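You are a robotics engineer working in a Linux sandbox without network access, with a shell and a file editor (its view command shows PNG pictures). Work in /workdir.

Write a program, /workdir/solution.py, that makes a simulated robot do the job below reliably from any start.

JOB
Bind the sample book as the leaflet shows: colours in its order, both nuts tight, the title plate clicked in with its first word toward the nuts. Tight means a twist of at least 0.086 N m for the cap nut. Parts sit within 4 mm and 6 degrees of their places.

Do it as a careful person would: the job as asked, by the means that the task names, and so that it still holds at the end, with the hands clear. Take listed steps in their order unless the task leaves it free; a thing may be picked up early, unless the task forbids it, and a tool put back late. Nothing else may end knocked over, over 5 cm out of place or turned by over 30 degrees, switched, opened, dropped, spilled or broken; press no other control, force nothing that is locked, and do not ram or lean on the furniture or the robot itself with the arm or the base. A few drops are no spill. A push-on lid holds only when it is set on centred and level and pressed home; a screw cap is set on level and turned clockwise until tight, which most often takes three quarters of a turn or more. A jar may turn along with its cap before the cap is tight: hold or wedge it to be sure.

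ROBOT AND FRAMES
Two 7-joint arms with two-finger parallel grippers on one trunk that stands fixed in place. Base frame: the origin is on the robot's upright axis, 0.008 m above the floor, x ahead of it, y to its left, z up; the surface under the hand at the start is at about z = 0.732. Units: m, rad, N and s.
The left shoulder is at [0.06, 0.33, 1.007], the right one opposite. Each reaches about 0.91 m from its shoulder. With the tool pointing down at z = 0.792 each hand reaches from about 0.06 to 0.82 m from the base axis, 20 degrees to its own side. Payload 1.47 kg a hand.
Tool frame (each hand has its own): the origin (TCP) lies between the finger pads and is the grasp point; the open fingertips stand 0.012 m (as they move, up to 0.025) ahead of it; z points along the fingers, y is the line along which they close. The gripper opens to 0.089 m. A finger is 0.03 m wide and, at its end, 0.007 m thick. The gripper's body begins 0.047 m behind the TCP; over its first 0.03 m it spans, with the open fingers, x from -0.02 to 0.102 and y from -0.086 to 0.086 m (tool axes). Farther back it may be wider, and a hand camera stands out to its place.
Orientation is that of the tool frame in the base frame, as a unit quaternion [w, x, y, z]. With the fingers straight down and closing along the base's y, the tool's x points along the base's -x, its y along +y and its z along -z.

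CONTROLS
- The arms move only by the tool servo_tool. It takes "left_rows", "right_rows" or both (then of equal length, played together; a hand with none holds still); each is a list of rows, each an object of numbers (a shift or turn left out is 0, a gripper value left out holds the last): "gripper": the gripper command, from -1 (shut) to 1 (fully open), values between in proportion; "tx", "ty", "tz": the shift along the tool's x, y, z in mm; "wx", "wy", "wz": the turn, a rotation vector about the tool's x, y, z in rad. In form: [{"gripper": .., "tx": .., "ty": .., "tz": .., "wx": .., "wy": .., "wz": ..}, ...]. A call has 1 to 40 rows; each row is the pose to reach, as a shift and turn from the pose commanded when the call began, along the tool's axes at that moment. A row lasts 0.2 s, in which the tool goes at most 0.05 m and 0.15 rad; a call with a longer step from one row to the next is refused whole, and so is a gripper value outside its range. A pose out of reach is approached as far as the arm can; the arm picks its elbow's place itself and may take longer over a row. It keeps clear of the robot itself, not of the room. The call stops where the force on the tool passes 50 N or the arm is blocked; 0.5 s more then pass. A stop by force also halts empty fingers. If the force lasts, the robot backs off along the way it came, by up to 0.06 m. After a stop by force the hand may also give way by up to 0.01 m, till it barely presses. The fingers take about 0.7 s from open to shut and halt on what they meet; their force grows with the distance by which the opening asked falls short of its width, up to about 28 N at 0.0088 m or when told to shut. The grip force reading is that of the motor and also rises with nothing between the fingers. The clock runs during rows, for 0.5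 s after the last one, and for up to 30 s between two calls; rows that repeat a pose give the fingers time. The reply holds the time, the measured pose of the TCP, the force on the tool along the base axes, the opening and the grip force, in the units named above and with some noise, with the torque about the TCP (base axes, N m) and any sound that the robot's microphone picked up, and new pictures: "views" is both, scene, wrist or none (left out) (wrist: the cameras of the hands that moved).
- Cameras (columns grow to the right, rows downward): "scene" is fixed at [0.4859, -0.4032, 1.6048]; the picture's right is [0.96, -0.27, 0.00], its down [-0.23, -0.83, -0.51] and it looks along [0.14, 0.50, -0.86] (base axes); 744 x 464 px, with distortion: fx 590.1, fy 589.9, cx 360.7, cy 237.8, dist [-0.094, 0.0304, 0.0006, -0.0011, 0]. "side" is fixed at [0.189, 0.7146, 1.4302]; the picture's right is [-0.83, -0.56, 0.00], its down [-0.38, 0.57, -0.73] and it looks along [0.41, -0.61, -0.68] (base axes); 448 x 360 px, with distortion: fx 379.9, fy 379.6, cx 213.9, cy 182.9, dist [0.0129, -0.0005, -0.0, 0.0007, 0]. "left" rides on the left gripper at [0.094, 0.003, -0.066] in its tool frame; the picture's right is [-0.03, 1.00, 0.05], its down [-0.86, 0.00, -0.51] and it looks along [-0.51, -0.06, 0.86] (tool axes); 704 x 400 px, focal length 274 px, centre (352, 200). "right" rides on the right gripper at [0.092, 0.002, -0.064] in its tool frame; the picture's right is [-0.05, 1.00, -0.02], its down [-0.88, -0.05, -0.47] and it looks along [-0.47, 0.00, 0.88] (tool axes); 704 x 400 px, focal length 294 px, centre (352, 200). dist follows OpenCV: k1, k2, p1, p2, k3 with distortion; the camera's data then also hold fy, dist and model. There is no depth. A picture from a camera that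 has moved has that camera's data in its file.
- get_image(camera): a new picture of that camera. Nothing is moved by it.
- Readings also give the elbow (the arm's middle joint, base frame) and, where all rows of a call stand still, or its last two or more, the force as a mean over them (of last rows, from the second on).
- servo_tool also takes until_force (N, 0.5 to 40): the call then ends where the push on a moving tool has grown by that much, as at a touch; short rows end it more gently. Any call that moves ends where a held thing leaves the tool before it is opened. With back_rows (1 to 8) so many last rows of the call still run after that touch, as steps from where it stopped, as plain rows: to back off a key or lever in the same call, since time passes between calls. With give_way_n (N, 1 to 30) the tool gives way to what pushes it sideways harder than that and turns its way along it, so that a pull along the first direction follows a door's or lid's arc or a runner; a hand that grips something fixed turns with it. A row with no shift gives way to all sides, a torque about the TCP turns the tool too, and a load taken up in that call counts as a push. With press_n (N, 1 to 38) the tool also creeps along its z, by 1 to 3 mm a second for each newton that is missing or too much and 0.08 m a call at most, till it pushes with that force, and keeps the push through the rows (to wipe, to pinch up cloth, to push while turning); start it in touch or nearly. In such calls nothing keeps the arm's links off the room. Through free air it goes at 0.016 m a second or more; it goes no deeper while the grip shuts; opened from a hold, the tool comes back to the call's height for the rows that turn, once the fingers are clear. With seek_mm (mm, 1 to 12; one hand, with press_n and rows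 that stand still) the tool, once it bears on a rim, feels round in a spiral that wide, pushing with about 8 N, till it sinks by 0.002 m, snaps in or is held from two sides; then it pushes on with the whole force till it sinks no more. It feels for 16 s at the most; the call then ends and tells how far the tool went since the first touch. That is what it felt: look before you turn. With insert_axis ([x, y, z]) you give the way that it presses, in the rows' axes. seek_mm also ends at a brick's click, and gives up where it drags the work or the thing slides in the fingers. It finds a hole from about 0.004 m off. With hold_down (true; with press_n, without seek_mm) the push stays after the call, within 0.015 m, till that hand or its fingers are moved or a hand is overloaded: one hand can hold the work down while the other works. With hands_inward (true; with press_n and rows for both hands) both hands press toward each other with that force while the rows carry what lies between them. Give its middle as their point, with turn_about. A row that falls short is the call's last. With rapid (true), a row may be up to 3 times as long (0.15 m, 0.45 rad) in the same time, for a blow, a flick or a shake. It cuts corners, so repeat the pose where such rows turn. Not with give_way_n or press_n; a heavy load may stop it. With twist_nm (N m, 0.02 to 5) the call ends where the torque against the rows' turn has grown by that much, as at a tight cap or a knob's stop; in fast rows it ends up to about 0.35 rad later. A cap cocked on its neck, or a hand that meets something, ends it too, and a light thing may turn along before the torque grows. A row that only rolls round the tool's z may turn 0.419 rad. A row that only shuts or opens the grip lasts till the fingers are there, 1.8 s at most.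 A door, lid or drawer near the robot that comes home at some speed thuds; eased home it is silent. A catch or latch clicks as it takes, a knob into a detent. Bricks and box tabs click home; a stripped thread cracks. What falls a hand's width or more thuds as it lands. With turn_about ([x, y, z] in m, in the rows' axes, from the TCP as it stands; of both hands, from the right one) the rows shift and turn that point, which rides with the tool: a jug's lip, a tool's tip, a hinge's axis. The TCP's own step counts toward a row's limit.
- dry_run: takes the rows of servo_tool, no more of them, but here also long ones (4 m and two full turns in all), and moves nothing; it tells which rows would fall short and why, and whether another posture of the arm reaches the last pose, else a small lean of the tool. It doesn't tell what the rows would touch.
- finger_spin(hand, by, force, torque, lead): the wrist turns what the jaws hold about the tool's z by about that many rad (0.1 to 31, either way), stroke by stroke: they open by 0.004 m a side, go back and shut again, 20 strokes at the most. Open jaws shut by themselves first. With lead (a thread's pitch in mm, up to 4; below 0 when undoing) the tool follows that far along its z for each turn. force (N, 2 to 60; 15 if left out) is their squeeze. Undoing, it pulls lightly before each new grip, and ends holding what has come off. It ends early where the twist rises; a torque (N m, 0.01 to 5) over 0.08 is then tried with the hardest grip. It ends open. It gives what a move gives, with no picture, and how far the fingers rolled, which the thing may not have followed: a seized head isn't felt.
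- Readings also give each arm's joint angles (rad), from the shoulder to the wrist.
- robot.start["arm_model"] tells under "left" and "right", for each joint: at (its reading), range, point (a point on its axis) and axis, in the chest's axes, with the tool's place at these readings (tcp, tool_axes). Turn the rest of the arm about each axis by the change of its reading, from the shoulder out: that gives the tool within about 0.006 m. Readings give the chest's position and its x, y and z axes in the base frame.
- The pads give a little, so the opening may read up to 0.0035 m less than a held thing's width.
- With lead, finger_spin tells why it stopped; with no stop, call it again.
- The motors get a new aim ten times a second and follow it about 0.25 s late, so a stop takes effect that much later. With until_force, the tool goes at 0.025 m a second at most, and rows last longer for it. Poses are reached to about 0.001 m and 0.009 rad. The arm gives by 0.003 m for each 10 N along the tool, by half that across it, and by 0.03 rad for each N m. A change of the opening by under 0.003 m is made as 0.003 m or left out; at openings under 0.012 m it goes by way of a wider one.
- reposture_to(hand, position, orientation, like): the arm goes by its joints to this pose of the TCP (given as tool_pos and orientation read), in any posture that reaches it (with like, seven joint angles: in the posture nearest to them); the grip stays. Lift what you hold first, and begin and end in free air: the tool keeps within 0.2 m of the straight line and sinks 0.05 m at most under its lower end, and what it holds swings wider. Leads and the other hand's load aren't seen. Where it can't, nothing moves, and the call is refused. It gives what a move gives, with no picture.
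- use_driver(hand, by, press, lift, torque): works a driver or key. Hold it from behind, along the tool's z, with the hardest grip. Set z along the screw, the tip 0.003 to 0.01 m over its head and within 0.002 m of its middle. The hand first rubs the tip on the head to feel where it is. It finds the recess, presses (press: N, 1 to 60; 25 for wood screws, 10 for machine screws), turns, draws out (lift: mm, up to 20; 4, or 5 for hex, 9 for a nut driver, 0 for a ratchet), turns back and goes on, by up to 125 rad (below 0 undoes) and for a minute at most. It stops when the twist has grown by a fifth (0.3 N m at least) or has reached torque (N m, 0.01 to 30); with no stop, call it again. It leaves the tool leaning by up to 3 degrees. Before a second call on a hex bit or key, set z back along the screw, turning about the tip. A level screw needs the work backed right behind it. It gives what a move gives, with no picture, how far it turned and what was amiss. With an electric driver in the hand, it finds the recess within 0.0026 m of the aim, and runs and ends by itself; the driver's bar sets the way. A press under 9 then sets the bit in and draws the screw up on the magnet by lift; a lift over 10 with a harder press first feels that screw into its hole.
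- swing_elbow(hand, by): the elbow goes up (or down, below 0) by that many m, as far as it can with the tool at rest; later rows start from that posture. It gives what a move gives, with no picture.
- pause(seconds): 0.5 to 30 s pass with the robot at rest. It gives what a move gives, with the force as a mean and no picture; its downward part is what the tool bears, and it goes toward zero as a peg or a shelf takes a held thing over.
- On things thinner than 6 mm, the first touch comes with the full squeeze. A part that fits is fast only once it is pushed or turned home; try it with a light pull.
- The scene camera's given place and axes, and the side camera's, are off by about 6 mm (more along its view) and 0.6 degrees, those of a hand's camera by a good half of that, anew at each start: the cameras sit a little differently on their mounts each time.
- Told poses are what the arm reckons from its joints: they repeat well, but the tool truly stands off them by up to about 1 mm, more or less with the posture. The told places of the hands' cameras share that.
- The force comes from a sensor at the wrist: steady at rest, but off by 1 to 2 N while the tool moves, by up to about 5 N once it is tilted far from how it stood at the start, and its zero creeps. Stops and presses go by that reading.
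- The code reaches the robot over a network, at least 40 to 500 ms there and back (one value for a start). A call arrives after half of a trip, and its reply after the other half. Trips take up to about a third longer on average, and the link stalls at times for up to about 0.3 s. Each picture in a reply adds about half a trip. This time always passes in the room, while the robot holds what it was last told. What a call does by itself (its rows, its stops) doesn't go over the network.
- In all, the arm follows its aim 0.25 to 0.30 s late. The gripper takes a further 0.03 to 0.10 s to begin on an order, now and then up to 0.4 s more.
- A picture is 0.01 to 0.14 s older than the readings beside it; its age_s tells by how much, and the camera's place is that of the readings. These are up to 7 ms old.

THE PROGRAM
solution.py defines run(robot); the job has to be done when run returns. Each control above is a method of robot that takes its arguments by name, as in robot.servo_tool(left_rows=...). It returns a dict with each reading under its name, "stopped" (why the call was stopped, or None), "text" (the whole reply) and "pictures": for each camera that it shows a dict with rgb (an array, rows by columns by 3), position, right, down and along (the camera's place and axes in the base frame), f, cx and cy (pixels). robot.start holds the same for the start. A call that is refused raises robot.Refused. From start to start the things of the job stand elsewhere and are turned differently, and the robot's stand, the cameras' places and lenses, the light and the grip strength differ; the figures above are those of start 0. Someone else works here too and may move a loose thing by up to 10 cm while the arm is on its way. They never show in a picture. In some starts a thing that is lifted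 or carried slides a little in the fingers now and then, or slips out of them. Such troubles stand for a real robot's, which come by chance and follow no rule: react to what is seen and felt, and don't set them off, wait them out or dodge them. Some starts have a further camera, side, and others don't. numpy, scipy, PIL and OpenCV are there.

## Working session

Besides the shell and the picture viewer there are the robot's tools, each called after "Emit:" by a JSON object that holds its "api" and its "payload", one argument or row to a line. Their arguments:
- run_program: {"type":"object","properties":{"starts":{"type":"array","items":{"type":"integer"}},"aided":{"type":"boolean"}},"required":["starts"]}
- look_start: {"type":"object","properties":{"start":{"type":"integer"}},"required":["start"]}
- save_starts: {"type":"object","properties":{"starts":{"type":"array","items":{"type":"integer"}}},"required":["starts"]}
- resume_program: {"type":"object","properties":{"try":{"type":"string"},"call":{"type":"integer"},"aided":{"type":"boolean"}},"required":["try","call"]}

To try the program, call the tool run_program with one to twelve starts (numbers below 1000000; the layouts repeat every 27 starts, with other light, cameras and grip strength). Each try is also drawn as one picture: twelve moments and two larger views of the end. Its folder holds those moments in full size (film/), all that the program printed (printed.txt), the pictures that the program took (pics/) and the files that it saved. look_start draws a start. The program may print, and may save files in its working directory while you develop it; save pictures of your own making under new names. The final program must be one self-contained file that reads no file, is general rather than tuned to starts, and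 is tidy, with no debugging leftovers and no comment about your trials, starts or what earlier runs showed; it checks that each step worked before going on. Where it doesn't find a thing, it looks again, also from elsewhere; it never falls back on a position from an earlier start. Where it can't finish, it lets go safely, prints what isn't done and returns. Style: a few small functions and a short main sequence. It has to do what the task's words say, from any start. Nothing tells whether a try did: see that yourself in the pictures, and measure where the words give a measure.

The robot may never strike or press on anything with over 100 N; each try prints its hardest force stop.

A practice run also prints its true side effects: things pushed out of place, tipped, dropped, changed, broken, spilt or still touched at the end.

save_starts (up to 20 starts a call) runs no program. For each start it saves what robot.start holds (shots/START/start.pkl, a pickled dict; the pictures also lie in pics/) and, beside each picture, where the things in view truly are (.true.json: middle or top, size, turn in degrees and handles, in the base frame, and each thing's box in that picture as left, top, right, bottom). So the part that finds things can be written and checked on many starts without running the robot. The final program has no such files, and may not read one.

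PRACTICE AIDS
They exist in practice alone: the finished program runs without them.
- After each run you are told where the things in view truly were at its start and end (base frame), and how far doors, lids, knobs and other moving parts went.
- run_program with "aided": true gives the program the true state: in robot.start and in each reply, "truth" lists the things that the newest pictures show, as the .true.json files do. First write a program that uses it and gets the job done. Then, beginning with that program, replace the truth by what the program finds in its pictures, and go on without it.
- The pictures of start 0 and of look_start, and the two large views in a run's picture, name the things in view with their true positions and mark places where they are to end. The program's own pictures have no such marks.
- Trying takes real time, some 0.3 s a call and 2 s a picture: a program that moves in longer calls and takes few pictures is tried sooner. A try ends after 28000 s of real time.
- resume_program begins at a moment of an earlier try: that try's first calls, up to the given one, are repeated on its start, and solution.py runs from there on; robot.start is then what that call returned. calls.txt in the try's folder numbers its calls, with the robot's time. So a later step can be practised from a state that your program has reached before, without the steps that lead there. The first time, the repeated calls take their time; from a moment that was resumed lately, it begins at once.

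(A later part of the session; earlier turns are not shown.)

```bash
cd /workdir && cat src/c_vision.py
```

```text
# ---------------------------------------------------------------- shapes, in mm at nominal size

SLABS = {  # near end, far end, half width, thickness
    "back cover": (-10.3, 115.8, 26.6, 3.3),
    "front cover": (-10.3, 115.8, 26.6, 3.3),
    "leaf": (-10.4, 114.5, 26.0, 2.0),
    "spacer": (-10.4, 10.4, 26.0, 2.7),
    "brass strip": (-10.4, 10.4, 26.0, 3.7),
    "title plate": (-29.8, 29.8, 11.6, 3.5),
    "title frame": (-33.2, 33.2, 15.0, 2.0),
    "nut": (-7.6, 7.6, 7.6, 13.6),
}
POSTS = (-17.26, 17.26)
POST_RADIUS, POST_TOP, HOLE_RADIUS = 2.25, 51.8, 2.7
NUT_RADIUS, NUT_FACE, NUT_COLLAR, NUT_SHOULDER, NUT_TOP = 7.1, 6.8, 4.6, 3.4, 13.6
CLOTH_START, CLOTH_TOP = 14.6, 4.7
FRAME_MIDDLE, FRAME_TOP = 66.2, 5.3
TITLE_UNPRESSED = 3.3 * MM  # over the floor of its frame
PANELS = [(x, y, 0) for x in (176.7, 91.8) for y in (156, 78, 0, -78, -156)]  # lower edges of the leaflet's steps
LEAF_COUNT = 7


@dataclass
class Part:
    kind: str
    pose: np.ndarray
    unit: float  # metres for each nominal millimetre
    quality: float = 0.0
    colour: np.ndarray = None
    layers: tuple = ()  # what is threaded on its posts
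    nuts: int = 0  # how many of its posts are capped

    @property
    def middle(self):
        near, far, _, top = np.multiply(SLABS[self.kind], self.unit)
        return apply(self.pose, [(near + far) / 2, 0, top / 2 if self.kind == "nut" else 0])

    @property
    def height(self):
        return sum(SLABS[kind][3] for kind in (self.kind, *self.layers))

    @property
    def top(self):
        return self.pose @ frame(z=self.height * self.unit)

    def gap(self, points):
        """How far outside the part's outline the points lie."""
        near, far, half, _ = np.multiply(SLABS[self.kind], self.unit)
        local = apply(inv(self.pose), points)
        return np.max([near - local[..., 0], local[..., 0] - far, np.abs(local[..., 1]) - half], axis=0)

    def topped(self, kind):
        return replace(self, layers=(*self.layers, kind))


def line(a, b):
    """Points along an edge, each with the edge's direction."""
    a, b = np.array(a, float), np.array(b, float)
    count = int(np.clip(norm(b - a) / 1.5, 4, 20))
    return np.c_[np.linspace(a, b, count + 2)[1:-1], np.tile((b - a) / norm(b - a), (count, 1))]


def arc(x, y, z, radius, facing=0.0, span=2 * np.pi):
    count = int(span * (3 + radius / 2))
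    angle = facing + span * ((np.arange(count) + 0.5) / count - 0.5)
    c, s = np.cos(angle), np.sin(angle)
    return np.c_[x + radius * c, y + radius * s, z + 0 * c, -s, c, 0 * c]


def box(eye, near, far, half, low, top):
    """The four sides of a box: their upper edges, and the lower ones of those that face the eye."""
    sides = [((near, -half), (near, half), eye[0] < near), ((near, -half), (far, -half), eye[1] < -half),
             ((near, half), (far, half), eye[1] > half), ((far, -half), (far, half), eye[0] > far)]
    return [np.vstack([line((*a, z), (*b, z)) for z in {top, low if facing else top}]) for a, b, facing in sides]


def flanks(eye, y, radius, low, top):
    """The two outlines of an upright cylinder."""
    toward = np.arctan2(eye[1] - y, eye[0])
    graze = np.arccos(min(radius / np.hypot(eye[0], eye[1] - y), 1))
    feet = [(radius * np.cos(a), y + radius * np.sin(a)) for a in (toward - graze, toward + graze)]
    return np.vstack([line((*foot, low), (*foot, top)) for foot in feet])


def post(eye, y, foot):
    away = np.arctan2(y - eye[1], -eye[0])
    return np.vstack([flanks(eye, y, POST_RADIUS, foot, POST_TOP - 2), arc(0, y, POST_TOP, 1.2, away, 3),
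                      arc(0, y, foot, POST_RADIUS, away + np.pi, 2)])


def nut_edges(eye, upright):
    """The edges that stand out on a shiny cap nut as it stands, lies or stands on its head."""
    toward = np.arctan2(eye[1], eye[0])
    if upright > 0.7:
        return [arc(0, 0, NUT_TOP, NUT_FACE, facing, np.pi) for facing in (0, np.pi)]
    bore = [arc(0, 0, 0, POST_RADIUS)] if eye[2] < -0.4 * norm(eye[:2]) else []
    if upright < -0.7:
        return bore + [arc(0, 0, NUT_SHOULDER, NUT_RADIUS, toward + np.pi, np.pi),
                       arc(0, 0, NUT_TOP, NUT_RADIUS, toward, np.pi)]
    streaks = [line((x, y, 5), (x, y, 12)) for x, y in arc(0, 0, 0, NUT_RADIUS, toward, 1.4)[::2, :2]]
    rims = [arc(0, 0, z, radius, toward + np.pi * facing, 2.0) for z, radius, facing in
            ((0, NUT_COLLAR, eye[2] < 0), (NUT_SHOULDER, NUT_RADIUS, False), (NUT_TOP, NUT_RADIUS, eye[2] > NUT_TOP))]
    return bore + rims + [flanks(eye, 0, NUT_RADIUS, NUT_SHOULDER + 1, NUT_TOP - 2), np.vstack(streaks)]


def edges(part, eye):
    """The part's edges as seen from the eye, feature by feature."""
    if part.kind == "nut":
        return nut_edges(eye, part.pose[2, 2])
    near, far, half, top = SLABS[part.kind]
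    holes = [arc(0, y, top, HOLE_RADIUS) for y in POSTS]
    outline = box(eye, near, far, half, 0, top)
    if part.kind == "leaf":
        cloth = box(eye, CLOTH_START, far - 0.6, half - 0.6, CLOTH_TOP - 0.7, CLOTH_TOP - 0.7)
        return [np.vstack(box(eye, near, CLOTH_START, half, 0, top)[:3])] + cloth + holes
    if part.kind == "front cover":
        rims = [box(eye, FRAME_MIDDLE - a, FRAME_MIDDLE + a, b, FRAME_TOP, FRAME_TOP)
                for a, b in ((33.2, 15), (30.1, 11.9))]
        return outline + [np.vstack(rim) for rim in rims] + [np.vstack(holes)]
    if part.kind == "title frame":
        return outline + box(eye, -30.1, 30.1, 11.9, top, top)
    if part.kind == "back cover":
        spine = box(eye, *SLABS["spacer"][:3], part.height, part.height)
        posts = [arc(0, y, part.height + NUT_TOP, NUT_RADIUS) for y in POSTS[:part.nuts]]
        posts += [post(eye, y, part.height) for y in POSTS[part.nuts:]]
        if "brass strip" in part.layers:
            return [spine[0], np.vstack(spine[1:3]), spine[3], np.vstack(posts)]
        return ([np.vstack(spine[:3])] if part.layers else outline) + posts
    return outline if part.kind == "title plate" else outline + holes


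# ---------------------------------------------------------------- fitting shapes to pictures

def visible_edges(view, part):
    """The edge points that the view shows, and the number of the feature that each belongs to."""
    features = edges(part, apply(inv(part.pose), view.pose[:3, 3]) / part.unit)
    points = np.vstack(features)
    numbers = np.repeat(np.arange(len(features)), [len(feature) for feature in features])
    seen = view.shows(apply(part.pose, points[:, :3] * part.unit))
    return points[seen], numbers[seen]


def projected(view, part, points):
    """Edge points as pixels, with unit vectors along and across the edge."""
    pixels = view.pixels(apply(part.pose, points[:, :3] * part.unit))
    along = view.pixels(apply(part.pose, (points[:, :3] + 0.1 * points[:, 3:]) * part.unit)) - pixels
    along /= norm(along, axis=1, keepdims=True) + 1e-12
    return pixels, along, along[:, ::-1] * [1, -1]


def contrast(view, spots, across, along):
    """How fast the colour changes at the spots in the direction across."""
    rise = sum(sample(view.lab, spots + (k * along + 0.75 * across)[:, None])
               - sample(view.lab, spots + (k * along - 0.75 * across)[:, None]) for k in (-1, 0, 1))
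    return norm(rise, axis=2) / 4.5


def nearest_edges(view, pixels, along, across, reach):
    """How far across from each pixel the picture has an edge, and how sure that is."""
    steps = np.arange(-2.5 * reach - 1, 2.5 * reach + 1.1, 0.5)
    strength = contrast(view, pixels[:, None] + steps[:, None] * across[:, None], across, along)
    before, here, after = strength[:, :-2], strength[:, 1:-1], strength[:, 2:]
    peak = (here > before) & (here >= after)
    offset = steps[1:-1] + 0.25 * peak * (after - before) / np.maximum(2 * here - before - after, 1e-6)
    sure = peak * here ** 2 / (here ** 2 + 4) * np.exp(-0.5 * (offset / reach) ** 2)
    best = np.arange(len(pixels)), (sure * here).argmax(1)
    return offset[best], sure[best]


def quality(views, part, shifts=np.zeros((1, 3))):
    """From 0 to 1 for each shift of the part: how well the pictures have edges along each of its features."""
    scores = []
    for view in views:
        points, numbers = visible_edges(view, part)
        if len(points) < 20:
            return np.zeros(len(shifts))
        _, along, across = projected(view, part, points)
        spots = view.pixels(apply(part.pose, points[:, None, :3] * part.unit) + shifts)
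        good, bad = contrast(view, spots, across, along) ** 2, contrast(view, spots, along, across) ** 2
        agreement = (good - bad) / (good + bad + 1)
        scores += [agreement[numbers == n].mean(0) for n in set(numbers) if (numbers == n).sum() >= 6]
    return np.exp(np.log(np.maximum(scores, 0.03)).mean(0)) if scores else np.zeros(len(shifts))


def scan(views, part, reach):
    """The part at the best of the places within reach that lie level with it."""
    steps = np.arange(-reach, reach + MM / 2, MM)
    shifts = grid(np.eye(4), steps, steps).reshape(-1, 3)
    scores = quality(views, part, shifts)
    return replace(part, pose=frame(*shifts[scores.argmax()]) @ part.pose, quality=scores.max())


def fit(views, part, spread, reach=3.0, calibrating=False):
    """The part, moved till its edges lie on those in the views.

    The spread tells how far off its six coordinates may be. When calibrating, the part's size
    and the error in the camera's place are found too.
    """
    camera_spread = [0.04] + [3 * MM] * 3 + [0.006] * 3
    spread = np.r_[spread, camera_spread if calibrating else np.zeros(7)]
    basis = np.diag(spread)[spread > 0]
    state = np.zeros(len(basis))

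    def moved(change):
        return replace(part, pose=part.pose @ frame(*change[:6]), unit=part.unit * (1 + change[6]))

    def pixels_after(view, points, change):
        there = moved(change)
        return view.pixels(apply(there.pose, points[:, :3] * there.unit), frame(*change[7:]))

    for width in np.r_[np.geomspace(reach, 0.8, 6), 0.8]:
        stiffness, pull, change = np.eye(len(basis)), -state, state @ basis
        for view in views:
            points = visible_edges(view, moved(change))[0]
            if len(points):
                pixels = pixels_after(view, points, change)
                _, along, across = projected(view, moved(change), points)
                offset, sure = nearest_edges(view, pixels, along, across, width)
                slopes = np.array([((pixels_after(view, points, change + 1e-3 * b) - pixels) * across).sum(1)
                                   for b in basis]) / 1e-3
                stiffness = stiffness + (slopes * sure) @ slopes.T / (3 * width) ** 2
                pull = pull + slopes @ (sure * offset) / (3 * width) ** 2
        state = state + np.linalg.solve(stiffness, pull)
    if calibrating:
        views[0].arm.camera_error = views[0].arm.camera_error @ frame(*(state @ basis)[7:])
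    found = moved(state @ basis)
    return replace(found, quality=quality(views, found)[0])


LYING_FLAT = (5 * MM, 5 * MM, 8 * MM, 0.08, 0, 0)
LYING_ASLANT = (4 * MM, 4 * MM, 6 * MM, 0.05, 0.2, 0.2)
ON_THE_TABLE = (3 * MM, 3 * MM, 0, 0.05, 0, 0)
IN_THE_FINGERS = (2 * MM, 0.5 * MM, MM, 0.01, 0.02, 0.01)
NUT_IN_THE_FINGERS = (0.7 * MM, 0.5 * MM, 1.5 * MM, 0, 0, 0)
SURE = 0.8
STANDING, ON_ITS_HEAD = [(0, 0)], [(0, np.pi)]
ON_ITS_SIDE = [(yaw, QUARTER) for yaw in np.radians(np.arange(0, 360, 10))]


def best(parts):
    return max(parts, key=lambda part: part.quality)


def refit(views, part, spread, enough, shifts):
    """Like fit, but if that is not good enough, it also starts from these shifted poses."""
    found = fit(views, part, spread, reach=4)
    if found.quality < enough:
        found = best([found] + [fit(views, replace(part, pose=part.pose @ shift), spread, reach=4) for shift in shifts])
    return fit(views, found, spread, reach=2)


def edge_field(view, points):
    """The picture's edges on a grid of points, as complex numbers of twice their normal's angle."""
    lab = cv2.GaussianBlur(sample(view.lab, view.pixels(points)), (0, 0), 0.7)
    rise = np.gradient(lab, axis=1) + 1j * np.gradient(lab, axis=0)
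    return view.shows(points) * (rise ** 2).sum(2) / ((np.abs(rise) ** 2).sum(2) + 4)


def outlines(view, height, length, kernel, yaws, most):
    """The poses at which a level outline stands out best; the kernel gives its edges as edge_field does."""
    cell = max(length / 80, 0.9 * MM)
    level = frame(*view.pose[:2, 3], height, coordinates(view.hand)[3])
    above = view.pose[2, 3] - height
    points = grid(level, np.arange(-0.2 * above, 1.25 * above, cell), np.arange(-1.25 * above, 1.25 * above, cell))
    margin = int(0.6 * length / cell) + 3
    field = np.pad(edge_field(view, points), margin)
    field = np.float32(np.dstack([field.real, field.imag]))
    y, x = np.mgrid[-margin:margin + 1, -margin:margin + 1]
    turned = [kernel((x + 1j * y) * np.exp(-1j * yaw), cell) * np.exp(2j * yaw) for yaw in yaws]
    scores = [cv2.matchTemplate(field, np.float32(np.dstack([k.real, k.imag])), cv2.TM_CCORR) for k in turned]
    score, yaw = np.max(scores, 0), np.take(yaws, np.argmax(scores, 0))
    for _ in range(most):
        _, top, _, (column, row) = cv2.minMaxLoc(score)
        if top < 0.3:
            return
        cv2.circle(score, (column, row), 15, 0, -1)
        yield frame(*points[row, column], coordinates(level)[3] + yaw[row, column])


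def rectangles(view, height, length, width, most):
    def kernel(cells, cell):
        u, v = np.abs(cells.real) - length / 2 / cell, np.abs(cells.imag) - width / 2 / cell
        ends, sides = np.exp(-u ** 2 / 4) * (v < 0), np.exp(-v ** 2 / 2) * (u < 0)
        return 0.4 * ends / ends.sum() - 0.6 * sides / sides.sum()

    return outlines(view, height, length, kernel, np.radians(np.arange(0, 180, 4)), most)


def rings(view, height, radius, most):
    def kernel(cells, cell):
        rim = np.exp(-(np.abs(cells) - radius / cell) ** 2 / 2)
        return rim / rim.sum() * np.exp(2j * np.angle(cells))

    return outlines(view, height, 2 * radius, kernel, [0.0], most)


def patch(view, part, xs, ys, z, image=None):
    """The picture's colours on a grid of the part's own points."""
    points = grid(part.pose @ frame(z=z * part.unit), np.multiply(xs, part.unit), np.multiply(ys, part.unit))
    return sample(view.rgb if image is None else image, view.pixels(points))


def whole(view, part):
    near, far, half, _ = np.multiply(SLABS[part.kind], part.unit)
    return view.shows(grid(part.pose, np.linspace(near, far, 8), np.linspace(-half, half, 5))).mean() > 0.9


def face_colour(view, part):
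    near, far, _, top = SLABS[part.kind]
    return np.median(patch(view, part, np.linspace(-7, 7, 9) + (near + far) / 2, np.linspace(-9, 9, 9), top), (0, 1))


def tilted(view, parts):
    """The best of these guesses at a level part, tilted if that suits the view clearly better."""
    level = best(parts)
    found = best([level] + [fit([view], part, LYING_ASLANT, reach=14) for part in parts])
    if found.quality > 0.4:
        middle = frame(*apply(inv(found.pose), found.middle))
        tilts = [middle @ frame(0, 0, 0, 0, *tilt) @ inv(middle)
                 for tilt in ((-0.2, 0), (0.2, 0), (0, -0.25), (0, 0.25))]
        found = refit([view], found, LYING_ASLANT, SURE, tilts)
    better = found.quality > max(level.quality + 0.05, 0.86) and norm(found.middle - level.middle) < 0.025
    return found if better else level


def flat_parts(view, models, enough=SURE):
    """The parts that are like one of these like-sized models and lie at about their height."""
    near, far, half, _ = np.multiply(SLABS[models[0].kind], models[0].unit)
    top, found = models[0].height * models[0].unit, []
    for middle in rectangles(view, models[0].pose[2, 3] + top, *sorted([far - near, 2 * half], reverse=True), 12):
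        if all(norm(middle[:2, 3] - other.middle[:2]) > half for other in found):
            yaws = [QUARTER] if far - near < 2 * half else [0, np.pi]
            poses = [middle @ frame(yaw=yaw) @ frame(-(near + far) / 2, 0, -top) for yaw in yaws]
            guesses = [fit([view], replace(model, pose=pose), LYING_FLAT) for model in models for pose in poses]
            part = best(guesses)
            if 0.15 < part.quality < 0.92 and models[0].kind != "back cover":
                part = tilted(view, guesses)
            if part.quality > enough and whole(view, part):
                found.append(replace(part, colour=face_colour(view, part)))
    return found


def nut_at(views, middles, unit, attitudes):
    """The nut near one of these points, in whichever of the attitudes suits the views best."""
    poses = [frame(*middle, *attitude) @ frame(z=-unit * NUT_TOP / 2) for middle in middles for attitude in attitudes]
    return best(scan(views, Part("nut", pose, unit), 0.006) for pose in poses)


def likely_nuts(view, height, unit):
    nuts = [nut_at([view], [ring[:3, 3]], unit, STANDING) for ring in rings(view, height + 0.002, 7.5 * unit, 10)]
    return [nut for nut in nuts if nut.quality > 0.55]


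def reading_along_x(view, plate):
    """Yields the plate if it bears the title, turned so that this reads along its x."""
    title = cv2.putText(np.zeros((80, 560), np.uint8), "BOOK CLOTHS", (10, 60), cv2.FONT_HERSHEY_SIMPLEX, 2, 255, 8)
    x, y, columns, rows = cv2.boundingRect(title)
    title = cv2.resize(np.float32(title[y:y + rows, x:x + columns]), (188, 18), interpolation=cv2.INTER_AREA)
    title = cv2.GaussianBlur(np.pad(title, ((5, 5), (0, 0))), (0, 0), 2)

    def likeness(plate):
        face = patch(view, plate, np.arange(-28, 28.1, 0.25), np.arange(5, -5.1, -0.25), plate.height).mean(2)
        return cv2.matchTemplate(face.max(0) - face, title, cv2.TM_CCOEFF_NORMED).max()

    worse, better = sorted([plate, replace(plate, pose=plate.pose @ frame(yaw=np.pi))], key=likeness)
    if face_colour(view, plate).mean() > 0.45 and likeness(better) > max(0.48, likeness(worse) + 0.05):
        yield better


def title_plates(view, height, unit):
    plates = flat_parts(view, [Part("title plate", frame(z=height), unit)], 0.55)
    return [turned for plate in plates for turned in reading_along_x(view, plate)]


def tint(colour):
    """A colour's hue as a unit vector, which shrinks toward zero for greys."""
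    chroma = colour - colour.mean(-1, keepdims=True)
    return chroma / np.maximum(norm(chroma, axis=-1, keepdims=True), 0.25 * colour.max(-1, keepdims=True) + 0.05)


def brassy(colour):
    red, green, blue = colour + 0.02
    return np.log(green ** 2 / (red * blue)) > 0.33


def find_leaflet(view, table):
    """The standing leaflet, found by its pattern of drawings and blank paper."""
    ink = [np.add(panel, (*spot, 0)) for panel in PANELS for spot in ((37, 20), (30, 0), (24, -20))]
    ink += [(x, y, 0) for x in (-9, 42) for y in (10, -20, -50, -108, -182)] + [(-9, 100, 0), (-9, 190, 0)]
    paper = [np.add(panel, (*spot, 0)) for panel in PANELS for spot in ((60, -22), (8, 25), (4, 0))]
    paper += [(6, y, 0) for y in range(-190, 110, 40)] + [(60, 180, 0), (65, -55, 0), (45, -78, 0)]
    points, pattern = np.vstack(ink + paper) * MM, np.r_[np.zeros(len(ink)), np.ones(len(paper))]
    feet = grid(frame(z=table), np.arange(0.68, 1.02, 0.005), np.arange(-0.25, 0.4, 0.008)).reshape(-1, 3)
    blank = cv2.GaussianBlur(view.rgb.min(2), (0, 0), 1.5)
    guesses = []
    for yaw in np.arange(-0.4, 0.41, 0.04):
        for size in (0.94, 0.98, 1.02, 1.06):
            leaning = frame(yaw=yaw, pitch=-1.055)
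            values = sample(blank, view.pixels(feet[:, None] + apply(leaning, points * size)))
            match = values @ (pattern - pattern.mean()) / ((values.std(1) + 0.02) * pattern.std() * len(pattern))
            guesses.append(Part("leaflet", frame(*feet[match.argmax()]) @ leaning, size * MM, match.max()))
    return best(guesses)


def leaflet_colours(view, leaflet):
    """The colour of the leaf that each step adds: the deepest in its drawing, against the paper's white."""
    colours = []
    for x, y, _ in PANELS[1:LEAF_COUNT + 1]:
        pixels = patch(view, leaflet, x + np.arange(24, 62), y + np.arange(-28, 10), 0).reshape(-1, 3)
        pixels, share = pixels[pixels.min(1).argsort()], len(pixels) // 6
        colours.append(np.median(pixels[:share], 0) / np.median(pixels[-share // 2:], 0))
    return np.array(colours)
```

```bash
cd /workdir && cat src/d_arm.py src/e_job.py
```

```text
# ---------------------------------------------------------------- arms

class Arm:
    """One arm with its gripper and camera."""

    def __init__(self, robot, side):
        self.robot, self.side, self.reply = robot, side, robot.start
        self.sign = 1 if side == "left" else -1
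        self.shoulder = np.array([0.06, 0.33 * self.sign])
        self.camera_error = np.eye(4)
        self.table = NOMINAL_TABLE  # its height as this arm reckons it
        self.held = None  # the part in the fingers, placed in the hand's frame
        self.source = None  # the pose in which the hand took it
        self.loose = []  # the parts last seen on this arm's side
        self.pull = None  # where and by how much its board has to be pushed back
        self.aim = self.pose

    @property
    def pose(self):
        tool = frame(*self.reply[self.side + "_tool_pos"])
        tool[:3, :3] = Rotation.from_quat(np.roll(self.reply[self.side + "_orientation"], -1)).as_matrix()
        return tool @ TURNED_OVER

    @property
    def opening(self):
        return self.reply[self.side + "_width"]

    @property
    def gripping(self):
        return self.reply[self.side + "_finger_force"] > 1.0 and self.opening > 0.004

    def look(self):
        return View(self.robot.get_image(camera=self.side)["pictures"][self.side], self)

    def clear(self, pose=None):
        """The pose, by default the present one, raised to where the hand is clear of everything."""
        pose = self.aim if pose is None else pose
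        return raised(pose, max(self.table + TRAVEL - pose[2, 3], 0))

    def wrist(self, pose):
        """About how far the wrist is turned from its middle at this pose."""
        x, y = self.shoulder - pose[:2, 3]
        return wrapped(coordinates(pose)[3] - np.arctan2(y, x))

    def way(self, start, goal, step):
        """Poses from start to goal that turn the way round which the wrist allows."""
        a, b = coordinates(start), coordinates(goal)
        turn = self.wrist(goal) - self.wrist(start)
        b[3] = a[3] + turn + wrapped(b[3] - a[3] - turn)
        count = int(max(norm((b - a)[:3]) / step, np.abs(b - a)[3:].sum() / 0.145)) + 1
        return [frame(*c) for c in np.linspace(a, b, count + 1)[1:]]

    def servo(self, poses, opening=None, patience=6, **options):
        """Plays the poses as rows; tells whether they ran without a stop."""
        for first in range(0, len(poses), 40):
            chunk, rows = poses[first:first + 40], []
            for pose in chunk:
                step = TURNED_OVER @ inv(self.aim) @ pose @ TURNED_OVER
                values = np.r_[step[:3, 3] / MM, Rotation.from_matrix(step[:3, :3]).as_rotvec()]
                rows.append(dict(zip(("tx", "ty", "tz", "wx", "wy", "wz"), values.tolist())))
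            if opening is not None:
                rows[0]["gripper"] = float(np.clip(2 * opening / FULL_OPENING - 1, -1, 1))
            self.reply = self.robot.servo_tool(**{self.side + "_rows": rows}, **options)
            if self.reply["stopped"]:
                self.aim = self.pose
                only_eased = "left the tool" in self.reply["stopped"] and self.gripping
                reached = first + np.argmin([norm(pose - self.aim) for pose in chunk])
                return only_eased and patience > 0 and self.servo(poses[reached:], opening, patience - 1, **options)
            self.aim = chunk[-1]
        return True

    def move(self, *goals, opening=None):
        """Goes through free air by way of the goals; slowly with a nut, which would roll far if it fell at speed."""
        poses, step = [self.aim], 0.015 if self.held and self.held.kind == "nut" else 0.04
        for goal in goals:
            poses += self.way(poses[-1], goal, step)
        ran = self.servo(poses[1:] + poses[-1:] * 2, opening)
        miss = coordinates(inv(goals[-1]) @ self.pose)
        if norm(miss[:3]) > 0.0018 or norm(miss[3:]) > 0.015:
            self.aim = self.pose
        if not ran or norm(miss[:3]) > 0.012 or norm(miss[3:]) > 0.06:
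            raise Trouble(f"the {self.side} arm fell short ({self.reply['stopped'] or 'out of reach'})")

    def feel(self, goal, force, step=0.002):
        """Goes toward the goal till it touches; tells how far short of it the hand stays."""
        self.servo(self.way(self.aim, goal, step), until_force=force)
        return norm(self.pose[:3, 3] - goal[:3, 3])

    def settle(self, goal):
        """Comes down to the goal again and again, each time aiming off by what the joints' friction cost."""
        aim = goal
        for _ in range(4):
            self.move(frame(0.003, 0.003, 0.008) @ aim @ frame(yaw=0.02), raised(aim, 0.003), aim)
            miss = coordinates(inv(self.pose) @ goal)
            print('   settle', np.round(miss * 1000, 1), file=DBG)
            if norm(miss[:2]) < 0.35 * MM and abs(miss[3]) < 0.004:
                return
            aim = aim @ frame(*0.8 * miss[:4])

    def set_fingers(self, opening):
        self.servo([self.aim] * 2, opening)

    def reposture(self, pose, like):
        turn = np.roll(Rotation.from_matrix((pose @ TURNED_OVER)[:3, :3]).as_quat(), 1)
        self.reply = self.robot.reposture_to(hand=self.side, position=pose[:3, 3].tolist(),
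                                             orientation=turn.tolist(), like=like)
        self.aim = pose


# ---------------------------------------------------------------- finding things

@dataclass
class Bench:
    """The two arms, and what is known of the things in front of them."""
    left: Arm
    right: Arm
    unit: float = MM
    book: Part = None
    printed: np.ndarray = None  # the leaves' colours as the leaflet shows them
    cloths: np.ndarray = None  # the real leaves' colours in that order
    retrying: bool = False  # whether the present step has gone wrong before


def lookouts(arm):
    """The poses from which an arm's camera covers its side of the table, the likeliest first."""
    ys, z = ((0.4, 0.29, 0.18, 0.07, -0.04), 0.96) if arm.side == "left" else ((-0.27, -0.18, -0.09, 0.0), 0.92)
    return [[frame(x, y, z + higher, arm.sign * QUARTER) for y in ys]
            for x, higher in ((0.6, 0.0), (0.5, 0.0), (0.56, 0.04))]


def rest(arm):
    pose = frame(0.55, 0.3 * arm.sign, 0.92, arm.sign * QUARTER)
    if not np.allclose(arm.aim, pose):
        arm.move(arm.clear(), pose)


def sightings(view, kind, height, unit, enough=SURE):
    """The parts in a view that are of this kind or look much like it."""
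    if kind in ("leaf", "front cover"):
        return flat_parts(view, [Part(name, frame(z=height), unit) for name in ("leaf", "front cover")], enough)
    if kind in ("spacer", "brass strip"):
        return [replace(part, kind="brass strip", pose=raised(part.pose, -MM)) if brassy(part.colour) else part
                for part in flat_parts(view, [Part("spacer", frame(z=height), unit)], enough)]
    return (likely_nuts if kind == "nut" else title_plates)(view, height, unit)


def loose_parts(bench, view, kind, height):
    return [part for part in sightings(view, kind, height, bench.unit) if bench.book.gap(part.middle) > 0]


def matches(bench, part, kind, number):
    """Whether the part is of this kind and, if a leaf, of the colour with this number."""
    right_colour = part.kind != "leaf" or norm(tint(bench.cloths) - tint(part.colour), axis=1).argmin() == number
    return part.kind == kind and right_colour


def survey(bench, arm, kind, poses):
    """Looks from the poses and notes each loose part once."""
    parts = []
    for pose in poses:
        arm.move(arm.clear(), pose, opening=FULL_OPENING)
        parts += loose_parts(bench, arm.look(), kind, arm.table + 0.01)
    arm.loose = []
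    for part in sorted(parts, key=lambda part: (part.kind != "brass strip", -part.quality)):
        if all(norm((part.middle - other.middle)[:2]) > 0.015 for other in arm.loose):
            arm.loose.append(part)
    print('survey', arm.side, [(p.kind[:2], round(p.quality, 2)) for p in arm.loose], file=DBG)


def take_stock(bench, arm, kinds):
    for poses in lookouts(arm):
        survey(bench, arm, kinds[0], poses)
        if sorted(part.kind for part in arm.loose) == sorted(kinds):
            return
    raise Trouble(f"not all parts on the {arm.side} are to be seen")


def read_leaflet(arm):
    """The leaves' colours in the order of the leaflet's steps."""
    for x, y in ((0.65, 0.08), (0.6, -0.02), (0.6, 0.2)):
        arm.reposture(frame(x, y, 1.06, pitch=-0.73), LOOKING_AHEAD)
        arm.set_fingers(0.0)
        view = arm.look()
        leaflet = find_leaflet(view, arm.table)
        print('leaflet', round(leaflet.quality, 2), file=DBG)
        if leaflet.quality > 0.65:
            arm.reposture(lookouts(arm)[0][0], ELBOW_UP)
            return leaflet_colours(view, leaflet)
    raise Trouble("the leaflet is not to be seen")


def match_colours(printed, parts):
    """The real leaves' colours, put in the order of the printed ones."""
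    cloths = np.array([part.colour for part in parts if part.kind == "leaf"])
    balanced = cloths / cloths.mean(0) * printed.mean(0)
    return cloths[linear_sum_assignment(((tint(printed)[:, None] - tint(balanced)) ** 2).sum(2))[1]]


def back_covers(arm, book):
    """Searches round the place where the book was, and yields what looks like it."""
    for x, y in ((0, 0), (0.06, 0.06), (0, -0.06)):
        arm.move(arm.clear(), frame(*book.middle[:2] + (x, y + 0.03 * arm.sign), arm.table + 0.21, arm.sign * QUARTER))
        yield from flat_parts(arm.look(), [book], 0.5)


def find_back_cover(arm):
    for poses in lookouts(arm):
        for pose in poses[2:] + [poses[-1] @ frame(pitch=0.25)] + poses[:2]:
            arm.move(pose, opening=FULL_OPENING)
            view = arm.look()
            for unit in (1.0 * MM, 1.04 * MM, 0.96 * MM):
                models = [Part(kind, frame(z=arm.table), unit) for kind in ("back cover", "front cover", "leaf")]
                for part in flat_parts(view, models):
                    if part.kind == "back cover":
                        return part
    raise Trouble("the back cover is not to be seen")


def calibrate(arm, cover):
    """Touches the back cover and views it from three sides: that gives its size and the camera's true place."""
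    x, y = arm.shoulder - cover.middle[:2]
    above, views = frame(*cover.middle[:2], arm.table, np.arctan2(y, x)), []
    for turn, aside, height in ((-1.4, 0, 0.1), (0, -0.08, 0.115), (0, 0, 0.19), (0, 0.08, 0.115), (1.4, 0, 0.1)):
        arm.move(above @ frame(0, aside, height, turn * arm.sign), opening=FULL_OPENING)
        views.append(arm.look())
    seen = flat_parts(views[2], [cover])
    if not seen:
        raise Trouble("the back cover is not where it was")
    cover = min(seen, key=lambda part: norm(part.middle - cover.middle))
    touch = raised(handy(arm, cover.pose @ frame(0.055)), arm.table - cover.pose[2, 3] + fingertip(0.0))
    arm.move(raised(touch, 0.085), opening=0.0)
    arm.move(raised(touch, 0.025))
    if arm.feel(raised(touch, -0.02), 2.0, step=0.0012) < 0.002:
        raise Trouble("no back cover is to be felt")
    arm.table = arm.pose[2, 3] - fingertip(0.0) - cover.height * cover.unit
    arm.move(arm.clear())
    middle = views[2].point(views[2].pixels(cover.middle), arm.table)
    cover.unit *= (views[2].pose[2, 3] - arm.table) / (views[2].pose[2, 3] - cover.pose[2, 3])
    cover.pose = frame(*(middle - cover.middle)) @ cover.pose
    for reach in (10, 5, 2):
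        cover = fit(views, cover, (5 * MM, 5 * MM, 0, 0.05, 0, 0), reach, calibrating=True)
    print('calib', arm.side, round(arm.table, 4), np.round(coordinates(arm.camera_error) * 1000, 1), round(cover.unit * 1000, 4), round(cover.quality, 2), np.round(cover.middle, 4), file=DBG)
    if cover.quality < SURE:
        raise Trouble(f"the {arm.side} camera's views of the back cover disagree")
    return cover


def inspect_flat(bench, arm, guess):
    """What lies where a flat part is thought to be."""
    opening = opening_for(guess) + 0.03 * (guess.kind == "title plate")
    arm.move(arm.clear(), arm.clear(grip_on(arm, guess)), opening=opening)
    parts = loose_parts(bench, arm.look(), guess.kind, guess.pose[2, 3])
    return [part for part in parts if norm((part.middle - guess.middle)[:2]) < 0.03]


def close_up(arm, nut, aside):
    pose = frame(*nut.middle[:2], arm.table + 0.085, -QUARTER) @ frame(0.06, aside, pitch=0.15)
    arm.move(arm.clear(), arm.clear(pose), pose, opening=FULL_OPENING)
    return arm.look()


def inspect_nut(bench, arm, guess):
    """What stands or lies where a nut is thought to be."""
    views = [close_up(arm, guess, -0.03)]
    near = [nut for nut in loose_parts(bench, views[0], "nut", arm.table + 0.01)
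            if norm(nut.middle - guess.middle) < 0.025]
    if not near:
        return []
    guess = best(near)
    views.append(close_up(arm, guess, 0.03))
    middles = [views[0].point(views[0].pixels(guess.middle), arm.table + height) for height in (0.007, 0.015)]
    for attitudes, enough in ((ON_ITS_HEAD, 0.8), (STANDING, 0.9), (ON_ITS_SIDE, 0.48)):
        nut = nut_at(views, middles, bench.unit, attitudes)
        nut = best([nut, fit(views, nut, (MM, MM, MM, 0, 0, 0), reach=1.5)])
        print('  nut', len(attitudes), np.round(nut.middle - [0, 0, arm.table], 4), np.round(nut.pose[:3, 2], 2), round(nut.quality, 2), file=DBG)
        if nut.quality > enough:
            return [nut]
    return []


def find(bench, arm, kind, number=None):
    """Looks closely at a loose part: where it was last seen, and else all over the table."""
    def wanted(part):
        return matches(bench, part, kind, number) and norm(part.middle[:2] - arm.shoulder) < UPRIGHT_REACH + 0.02

    for poses in [None] + lookouts(arm):
        if poses:
            survey(bench, arm, kind, poses)
        for guess in filter(wanted, arm.loose):
            arm.loose = [part for part in arm.loose if part is not guess]
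            for part in filter(wanted, (inspect_nut if kind == "nut" else inspect_flat)(bench, arm, guess)):
                print('found', kind, number, np.round(part.middle, 4), round(np.degrees(coordinates(part.pose)[3]), 1), round(part.quality, 2), file=DBG)
                return part
    raise Trouble(f"no {kind} is to be seen")


# ---------------------------------------------------------------- handling

def grip_width(part):
    return 2 * part.unit * (POSTS[1] + POST_RADIUS if part.kind == "back cover" else SLABS[part.kind][2])


def opening_for(part):
    return grip_width(part) + 0.0075


def grip_on(arm, part):
    """The place of the fingertips on a part's underside, turned as suits the wrist."""
    if part.kind in ("leaf", "front cover"):
        return unrolled(part.pose @ frame(42 * part.unit))
    return handy(arm, unrolled(part.pose))


def handy(arm, pose):
    """The pose or its half turn, whichever suits the wrist better."""
    return min(pose, pose @ frame(yaw=np.pi), key=lambda pose: abs(arm.wrist(pose) + arm.sign * 0.9))


def straddle(arm, part, tips):
    """Lowers the open fingertips to this place, or as near as they get; tells whether they then flank the part."""
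    width, opening = grip_width(part), opening_for(part)
    goal = tips @ frame(z=fingertip(width))
    arm.move(arm.clear(), arm.clear(goal), raised(goal, 0.03), raised(goal, 0.015), opening=opening)
    if arm.servo(arm.way(arm.aim, goal, 0.003), until_force=2.5):
        return True
    reached = arm.pose[2, 3] - fingertip(opening)
    arm.move(raised(arm.pose, fingertip(width - 0.002) - fingertip(opening) + 0.6 * MM))
    return reached < max(part.middle[2], tips[2, 3]) + 0.0015


def grasp(arm, part, *places, squeezes=(0.009,)):
    """Takes the part with the fingertips at the first of these places that has room, and lifts it."""
    width = grip_width(part)
    if not any(straddle(arm, part, tips) for tips in places):
        raise Trouble(f"the fingers met something beside the {part.kind}")
    for squeeze in squeezes:
        arm.set_fingers(width - squeeze)
    for _ in range(2):
        if not arm.gripping:
            arm.set_fingers(width - squeezes[-1])
    print('  grasp', np.round(coordinates(inv(arm.pose) @ part.pose) * 1000, 1), round(arm.opening - width, 4), arm.reply[arm.side + '_finger_force'], arm.reply[arm.side + '_force'], file=DBG)
    x, _, z, yaw, pitch, roll = coordinates(inv(arm.pose) @ part.pose)
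    arm.held, arm.source = replace(part, pose=frame(x, 0, z, QUARTER * round(yaw / QUARTER), pitch, roll)), arm.aim
    if not arm.gripping or arm.opening > width + 0.0035:
        raise Trouble(f"the fingers did not close on the {part.kind}")
    arm.move(raised(arm.aim, 0.01), raised(arm.aim, 0.06))


def pinch(arm, part, depth=0.0035):
    """Takes a flat part by its edges, a little farther along if something is in the way."""
    grasp(arm, part, *[grip_on(arm, part) @ frame(x, 0, -depth) for x in (0.0, 0.012, -0.012)])


def release(arm):
    """Opens the fingers a little and draws the hand up."""
    arm.set_fingers(opening_for(arm.held) + 0.0015)
    arm.held = None
    arm.move(raised(arm.aim, 0.01), arm.clear())


def set_down(arm, pose):
    """Lowers the hand to this pose, or till what it holds bears, and lets go."""
    if norm((arm.aim - pose)[:3, 3]) > 0.005:
        arm.move(arm.clear(), arm.clear(pose), raised(pose, 0.025))
        arm.feel(raised(pose, -MM), 2.5, 0.004)
    release(arm)


def clutter(view, pose, xs, ys):
    """The share of a level patch that is hidden or shows edges."""
    points = grid(pose, np.arange(*xs, MM), np.arange(*ys, MM))
    return np.mean((np.abs(edge_field(view, points)) > 0.5) | ~view.shows(points))


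def bare_place(arm, x, y):
    """A place on the table near this one, with room for a cover that points to the arm's side."""
    arm.move(arm.clear(), frame(x + 0.05, y + 0.02 * arm.sign, 0.98, arm.sign * QUARTER), opening=FULL_OPENING)
    view = arm.look()
    places = [frame(x + ahead, y + aside, arm.table, arm.sign * QUARTER)
              for ahead in (0.0, -0.02, 0.03, 0.06) for aside in (0.0, -0.03, 0.03)]
    return min(places, key=lambda pose: round(clutter(view, pose, (-0.025, 0.13), (-0.045, 0.045)), 2))


def lay_aside(arm, part, **grip):
    """Lays a flat part on bare table."""
    laid = replace(part, pose=bare_place(arm, 0.42, 0.2 * arm.sign))
    pinch(arm, part, **grip)
    set_down(arm, raised(grip_on(arm, laid), fingertip(grip_width(part))))
    arm.loose.insert(0, laid)


def find_level(bench, arm, kind, number=None):
    """Finds a flat part; one that lies aslant is first laid on bare table."""
    part = find(bench, arm, kind, number)
    if part.pose[2, 2] > np.cos(0.08):
        return part
    lay_aside(arm, part)
    return find(bench, arm, kind, number)


def bring_back_cover(arm, cover):
    """Carries the back cover by its posts to bare table where both hands work well."""
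    place = bare_place(arm, 0.39, -0.02)
    arm.move(arm.clear(handy(arm, cover.pose @ frame(0.05))))
    cover = fit([arm.look()], cover, ON_THE_TABLE)
    if cover.quality < SURE:
        raise Trouble("the back cover is not where it was")
    inward = arm.shoulder - cover.pose[:2, 3]
    lean = 0.3 * inward @ cover.pose[:2, 0] if norm(inward) > UPRIGHT_REACH - 0.01 else 0.0
    tips = handy(arm, cover.pose @ frame(z=0.0043 + 0.015 * abs(lean), pitch=lean))
    grasp(arm, cover, tips, squeezes=(0.004, 0.008, 0.008))
    goal = place @ inv(arm.held.pose)
    arm.move(raised(goal, 0.06), raised(goal, 0.02))
    arm.feel(goal, 2.5, 0.004)
    release(arm)
    return locate_book(arm, replace(cover, pose=place))[0]


def drag(arm, place, shift):
    """Slides a board along x by pressing the shut fingers on it; tells how far it went."""
    touch = raised(place, fingertip(0.0))
    arm.move(arm.clear(), arm.clear(touch), opening=0.0)
    arm.move(raised(touch, 0.028))
    if not 0.003 < arm.feel(touch, 3.0) < 0.014:
        raise Trouble("the fingers did not come down on bare board")
    start = arm.pose
    arm.servo([start] * 4 + arm.way(start, frame(shift) @ start, 0.006), press_n=12.0)
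    print('drag', shift, np.round(coordinates(inv(start) @ arm.pose) * 1000, 1), arm.reply[arm.side + '_force'], arm.reply['stopped'], file=DBG)
    arm.aim = arm.pose
    went = arm.pose[0, 3] - start[0, 3]
    arm.servo(arm.way(arm.aim, frame(-0.003 * np.sign(shift), 0, 0.005) @ arm.aim, 0.002) + [raised(arm.aim, 0.04)] * 2)
    print('drag', np.round(coordinates(inv(arm.aim) @ arm.pose) * 1000, 1), arm.reply[arm.side + '_force'], arm.reply['stopped'], file=DBG)
    arm.aim = arm.pose
    arm.move(arm.clear())
    return went


def pull_board(arm):
    """Draws an arm's board nearer if parts on it lie out of reach."""
    middles = np.array([part.middle[:2] for part in arm.loose])
    x, y = (middles - arm.shoulder).T
    excess = np.max(x - np.sqrt(UPRIGHT_REACH ** 2 - y ** 2))
    if excess < 0.005:
        return
    board = frame(*middles.mean(0), arm.table)
    spots = grid(board, np.arange(-0.04, 0.01, MM), np.arange(-0.02, 0.02, MM)).reshape(-1, 3)
    footprint = grid(np.eye(4), np.linspace(-0.01, 0.01, 5), np.linspace(-0.015, 0.015, 7)).reshape(-1, 3)
    room = np.min([part.gap(spots[:, None] + footprint) for part in arm.loose], (0, 2))
    place = frame(*spots[room.argmax()], arm.sign * QUARTER)
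    print('room', room.max(), file=DBG)
    went = drag(arm, place, -excess - 0.01)
    arm.pull = frame(went) @ place, -went
    arm.loose = [replace(part, pose=frame(went) @ part.pose) for part in arm.loose]


def return_board(bench, arm):
    if arm.pull:
        drag(arm, *arm.pull)


def sight_book(book, views):
    """The book as it lies in these views, or None if it is not about where it was."""
    book = replace(book, pose=raised(book.pose, views[0].arm.table - book.pose[2, 3]))
    book = refit(views, book, ON_THE_TABLE, SURE, [frame(x * MM, y * MM) for x in (-5, 0, 5) for y in (-5, 0, 5)])
    print('  book', len(views), np.round(coordinates(book.pose)[:4] * 1000, 1), round(book.quality, 2), file=DBG)
    return book if book.quality > 0.55 else None


def views_from_both_sides(arm, pose):
    """Two views of a place on the book; the one from the robot's side keeps well within the table's edge."""
    views = []
    for aside in (-0.07, 0.045):
        arm.move(arm.clear(), arm.clear(pose @ frame(0, aside * arm.sign)))
        views.append(arm.look())
    return views


def facing_posts(arm):
    """The place on the book over which an arm's camera has the posts before it."""
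    return frame(0.04) if arm.side == "left" else frame(-0.04, yaw=np.pi)


def locate_book(arm, book):
    """Views the book's posts from both sides, after a search if it has moved; gives the book and the views."""
    for place in chain([book], back_covers(arm, book)):
        views = views_from_both_sides(arm, place.pose @ facing_posts(arm))
        found = sight_book(place, views)
        if found:
            return found, views
    raise Trouble("the book is not to be seen")


def view_book(bench, arm):
    bench.book, views = locate_book(arm, bench.book)
    return views


def glance_at_book(bench, arm):
    """A view of the book from its far side; only if that shows it shifted is it located anew."""
    arm.move(arm.clear(), arm.clear(bench.book.pose @ frame(0, -0.07) @ facing_posts(arm)))
    view = arm.look()
    book = sight_book(bench.book, [view])
    in_place = book and norm((book.pose - bench.book.pose)[:3, 3]) < 1.3 * MM
    return view if in_place else view_book(bench, arm)[-1]


def check_hold(arm, view):
    """Sees just how the part sits in the fingers; tells how far it has shifted."""
    part = arm.held
    if not arm.gripping:
        raise Trouble(f"the {part.kind} has slipped out of the fingers")
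    pivot = inv(part.pose) @ frame(z=part.pose[2, 3])
    slips = [pivot @ frame(x * MM, pitch=pitch) @ inv(pivot) for x in range(-8, 9, 4) for pitch in (-0.12, 0, 0.12)]
    spread, slips = (NUT_IN_THE_FINGERS, [frame(z=-0.003)]) if part.kind == "nut" else (IN_THE_FINGERS, slips)
    arm.held = refit([view.within(view.hand)], part, spread, 0.6, slips)
    print('  held', np.round(coordinates(arm.held.pose) * 1000, 1), round(arm.held.quality, 2), file=DBG)
    if arm.held.quality < 0.25 or arm.held.pose[2, 2] < np.cos(0.15):
        raise Trouble(f"the {part.kind} has turned in the fingers")
    return norm((arm.held.pose - part.pose)[:3, 3])


def on_both_posts(arm):
    """Whether the part sits in the fingers as before, with a brass post showing in each of its holes."""
    view = arm.look()
    shifted, part = check_hold(arm, view), arm.held
    holes = [patch(view.within(view.hand), part, (-1, 0, 1), (y - 1, y, y + 1), part.height + 1) for y in POSTS]
    return shifted < 0.003 and all(any(map(brassy, hole.reshape(-1, 3))) for hole in holes)


def line_up(arm, pose):
    """Brings the part in the fingers to this pose, and again if it is then seen to have shifted."""
    for _ in range(3):
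        arm.settle(pose @ inv(arm.held.pose))
        if check_hold(arm, arm.look()) < 0.8 * MM:
            return


def slip_on(arm, depth):
    """Lowers a hole over a post's tip, circling a little if it catches."""
    goal = raised(arm.aim, -depth)
    if arm.servo(arm.way(arm.aim, goal, 0.0015), until_force=1.5):
        return True
    print('  caught', round((arm.pose - goal)[2, 3] * 1000, 1), file=DBG)
    circles = [frame(0.0013 * np.cos(k * np.pi / 4), 0.0013 * np.sin(k * np.pi / 4), -k * MM / 8) @ arm.aim
               for k in range(25)]
    return arm.servo(circles + arm.way(raised(arm.aim, -0.003), goal, MM), until_force=7.0)


def thread(bench, arm, kind, number):
    """Fetches a part and lowers it over both posts onto the book."""
    view_book(bench, arm)
    part = find_level(bench, arm, kind, number)
    if arm is bench.right:
        part.pose = grip_on(arm, part) @ frame(yaw=np.pi)
    pinch(arm, part)
    check_hold(arm, glance_at_book(bench, arm))
    book = bench.book
    line_up(arm, raised(book.pose, POST_TOP * book.unit + 0.003))
    if not (slip_on(arm, 0.011) and on_both_posts(arm)):
        raise Trouble(f"the {kind} did not go over the posts")
    drop = (arm.pose @ arm.held.pose - book.top)[2, 3] - 0.0035
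    short = arm.feel(raised(arm.aim, -max(drop, 0)), 4.0, 0.004)
    print('  thread', kind, round(short, 4), arm.reply[arm.side + '_force'], arm.reply['time_s'], file=DBG)
    if short > 0.004:
        raise Trouble(f"the {kind} sticks on the posts")
    release(arm)


def fallen_part(bench, arm, kind, number):
    """The part if it lies on the book, right beside it or across the tips of the posts; else None."""
    book, length = bench.book, SLABS[kind][1]
    over = book.pose @ frame(0.6 * length * MM, 0, 0.13 + 0.65 * length * MM)
    arm.move(arm.clear(), handy(arm, over), opening=FULL_OPENING)
    view = arm.look()
    slope = np.arcsin((POST_TOP - book.height) / length) if length > POST_TOP else 0.0
    parts = [replace(part, pose=plane @ part.pose)
             for plane in (book.top, book.pose @ frame(z=POST_TOP * book.unit, pitch=slope))
             for part in sightings(view.within(plane), kind, 0.0, book.unit, 0.62)]
    print('  fallen', [(p.kind, np.round(coordinates(inv(book.top) @ p.pose) * 1000).tolist(), round(p.quality, 2)) for p in parts if book.gap(p.middle) < 0.04], file=DBG)
    parts = [part for part in parts if matches(bench, part, kind, number) and book.gap(part.middle) < 0.04]
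    return best(parts) if parts else None


def threaded_by_itself(bench, arm, kind, number):
    """Whether a lost part has slid down the posts; if it lies on the book in any other way, it is laid aside."""
    part = fallen_part(bench, arm, kind, number)
    if not part or norm((part.pose - bench.book.top)[:3, 3]) > 0.008:
        if part and part.quality > SURE:
            lay_aside(arm, part, depth=0.5 * MM)
        return False
    views = view_book(bench, arm)
    higher = fit(views, bench.book.topped(kind), ON_THE_TABLE).quality > bench.book.quality + 0.03
    return higher or kind != "spacer"  # from above, a leaf's bare hinge looks much like a spacer


def add_layer(bench, arm, kind, number=None):
    if not (bench.retrying and threaded_by_itself(bench, arm, kind, number)):
        thread(bench, arm, kind, number)
    book = bench.book.topped(kind)
    bench.book = sight_book(book, [arm.look()]) or locate_book(arm, book)[0]
```

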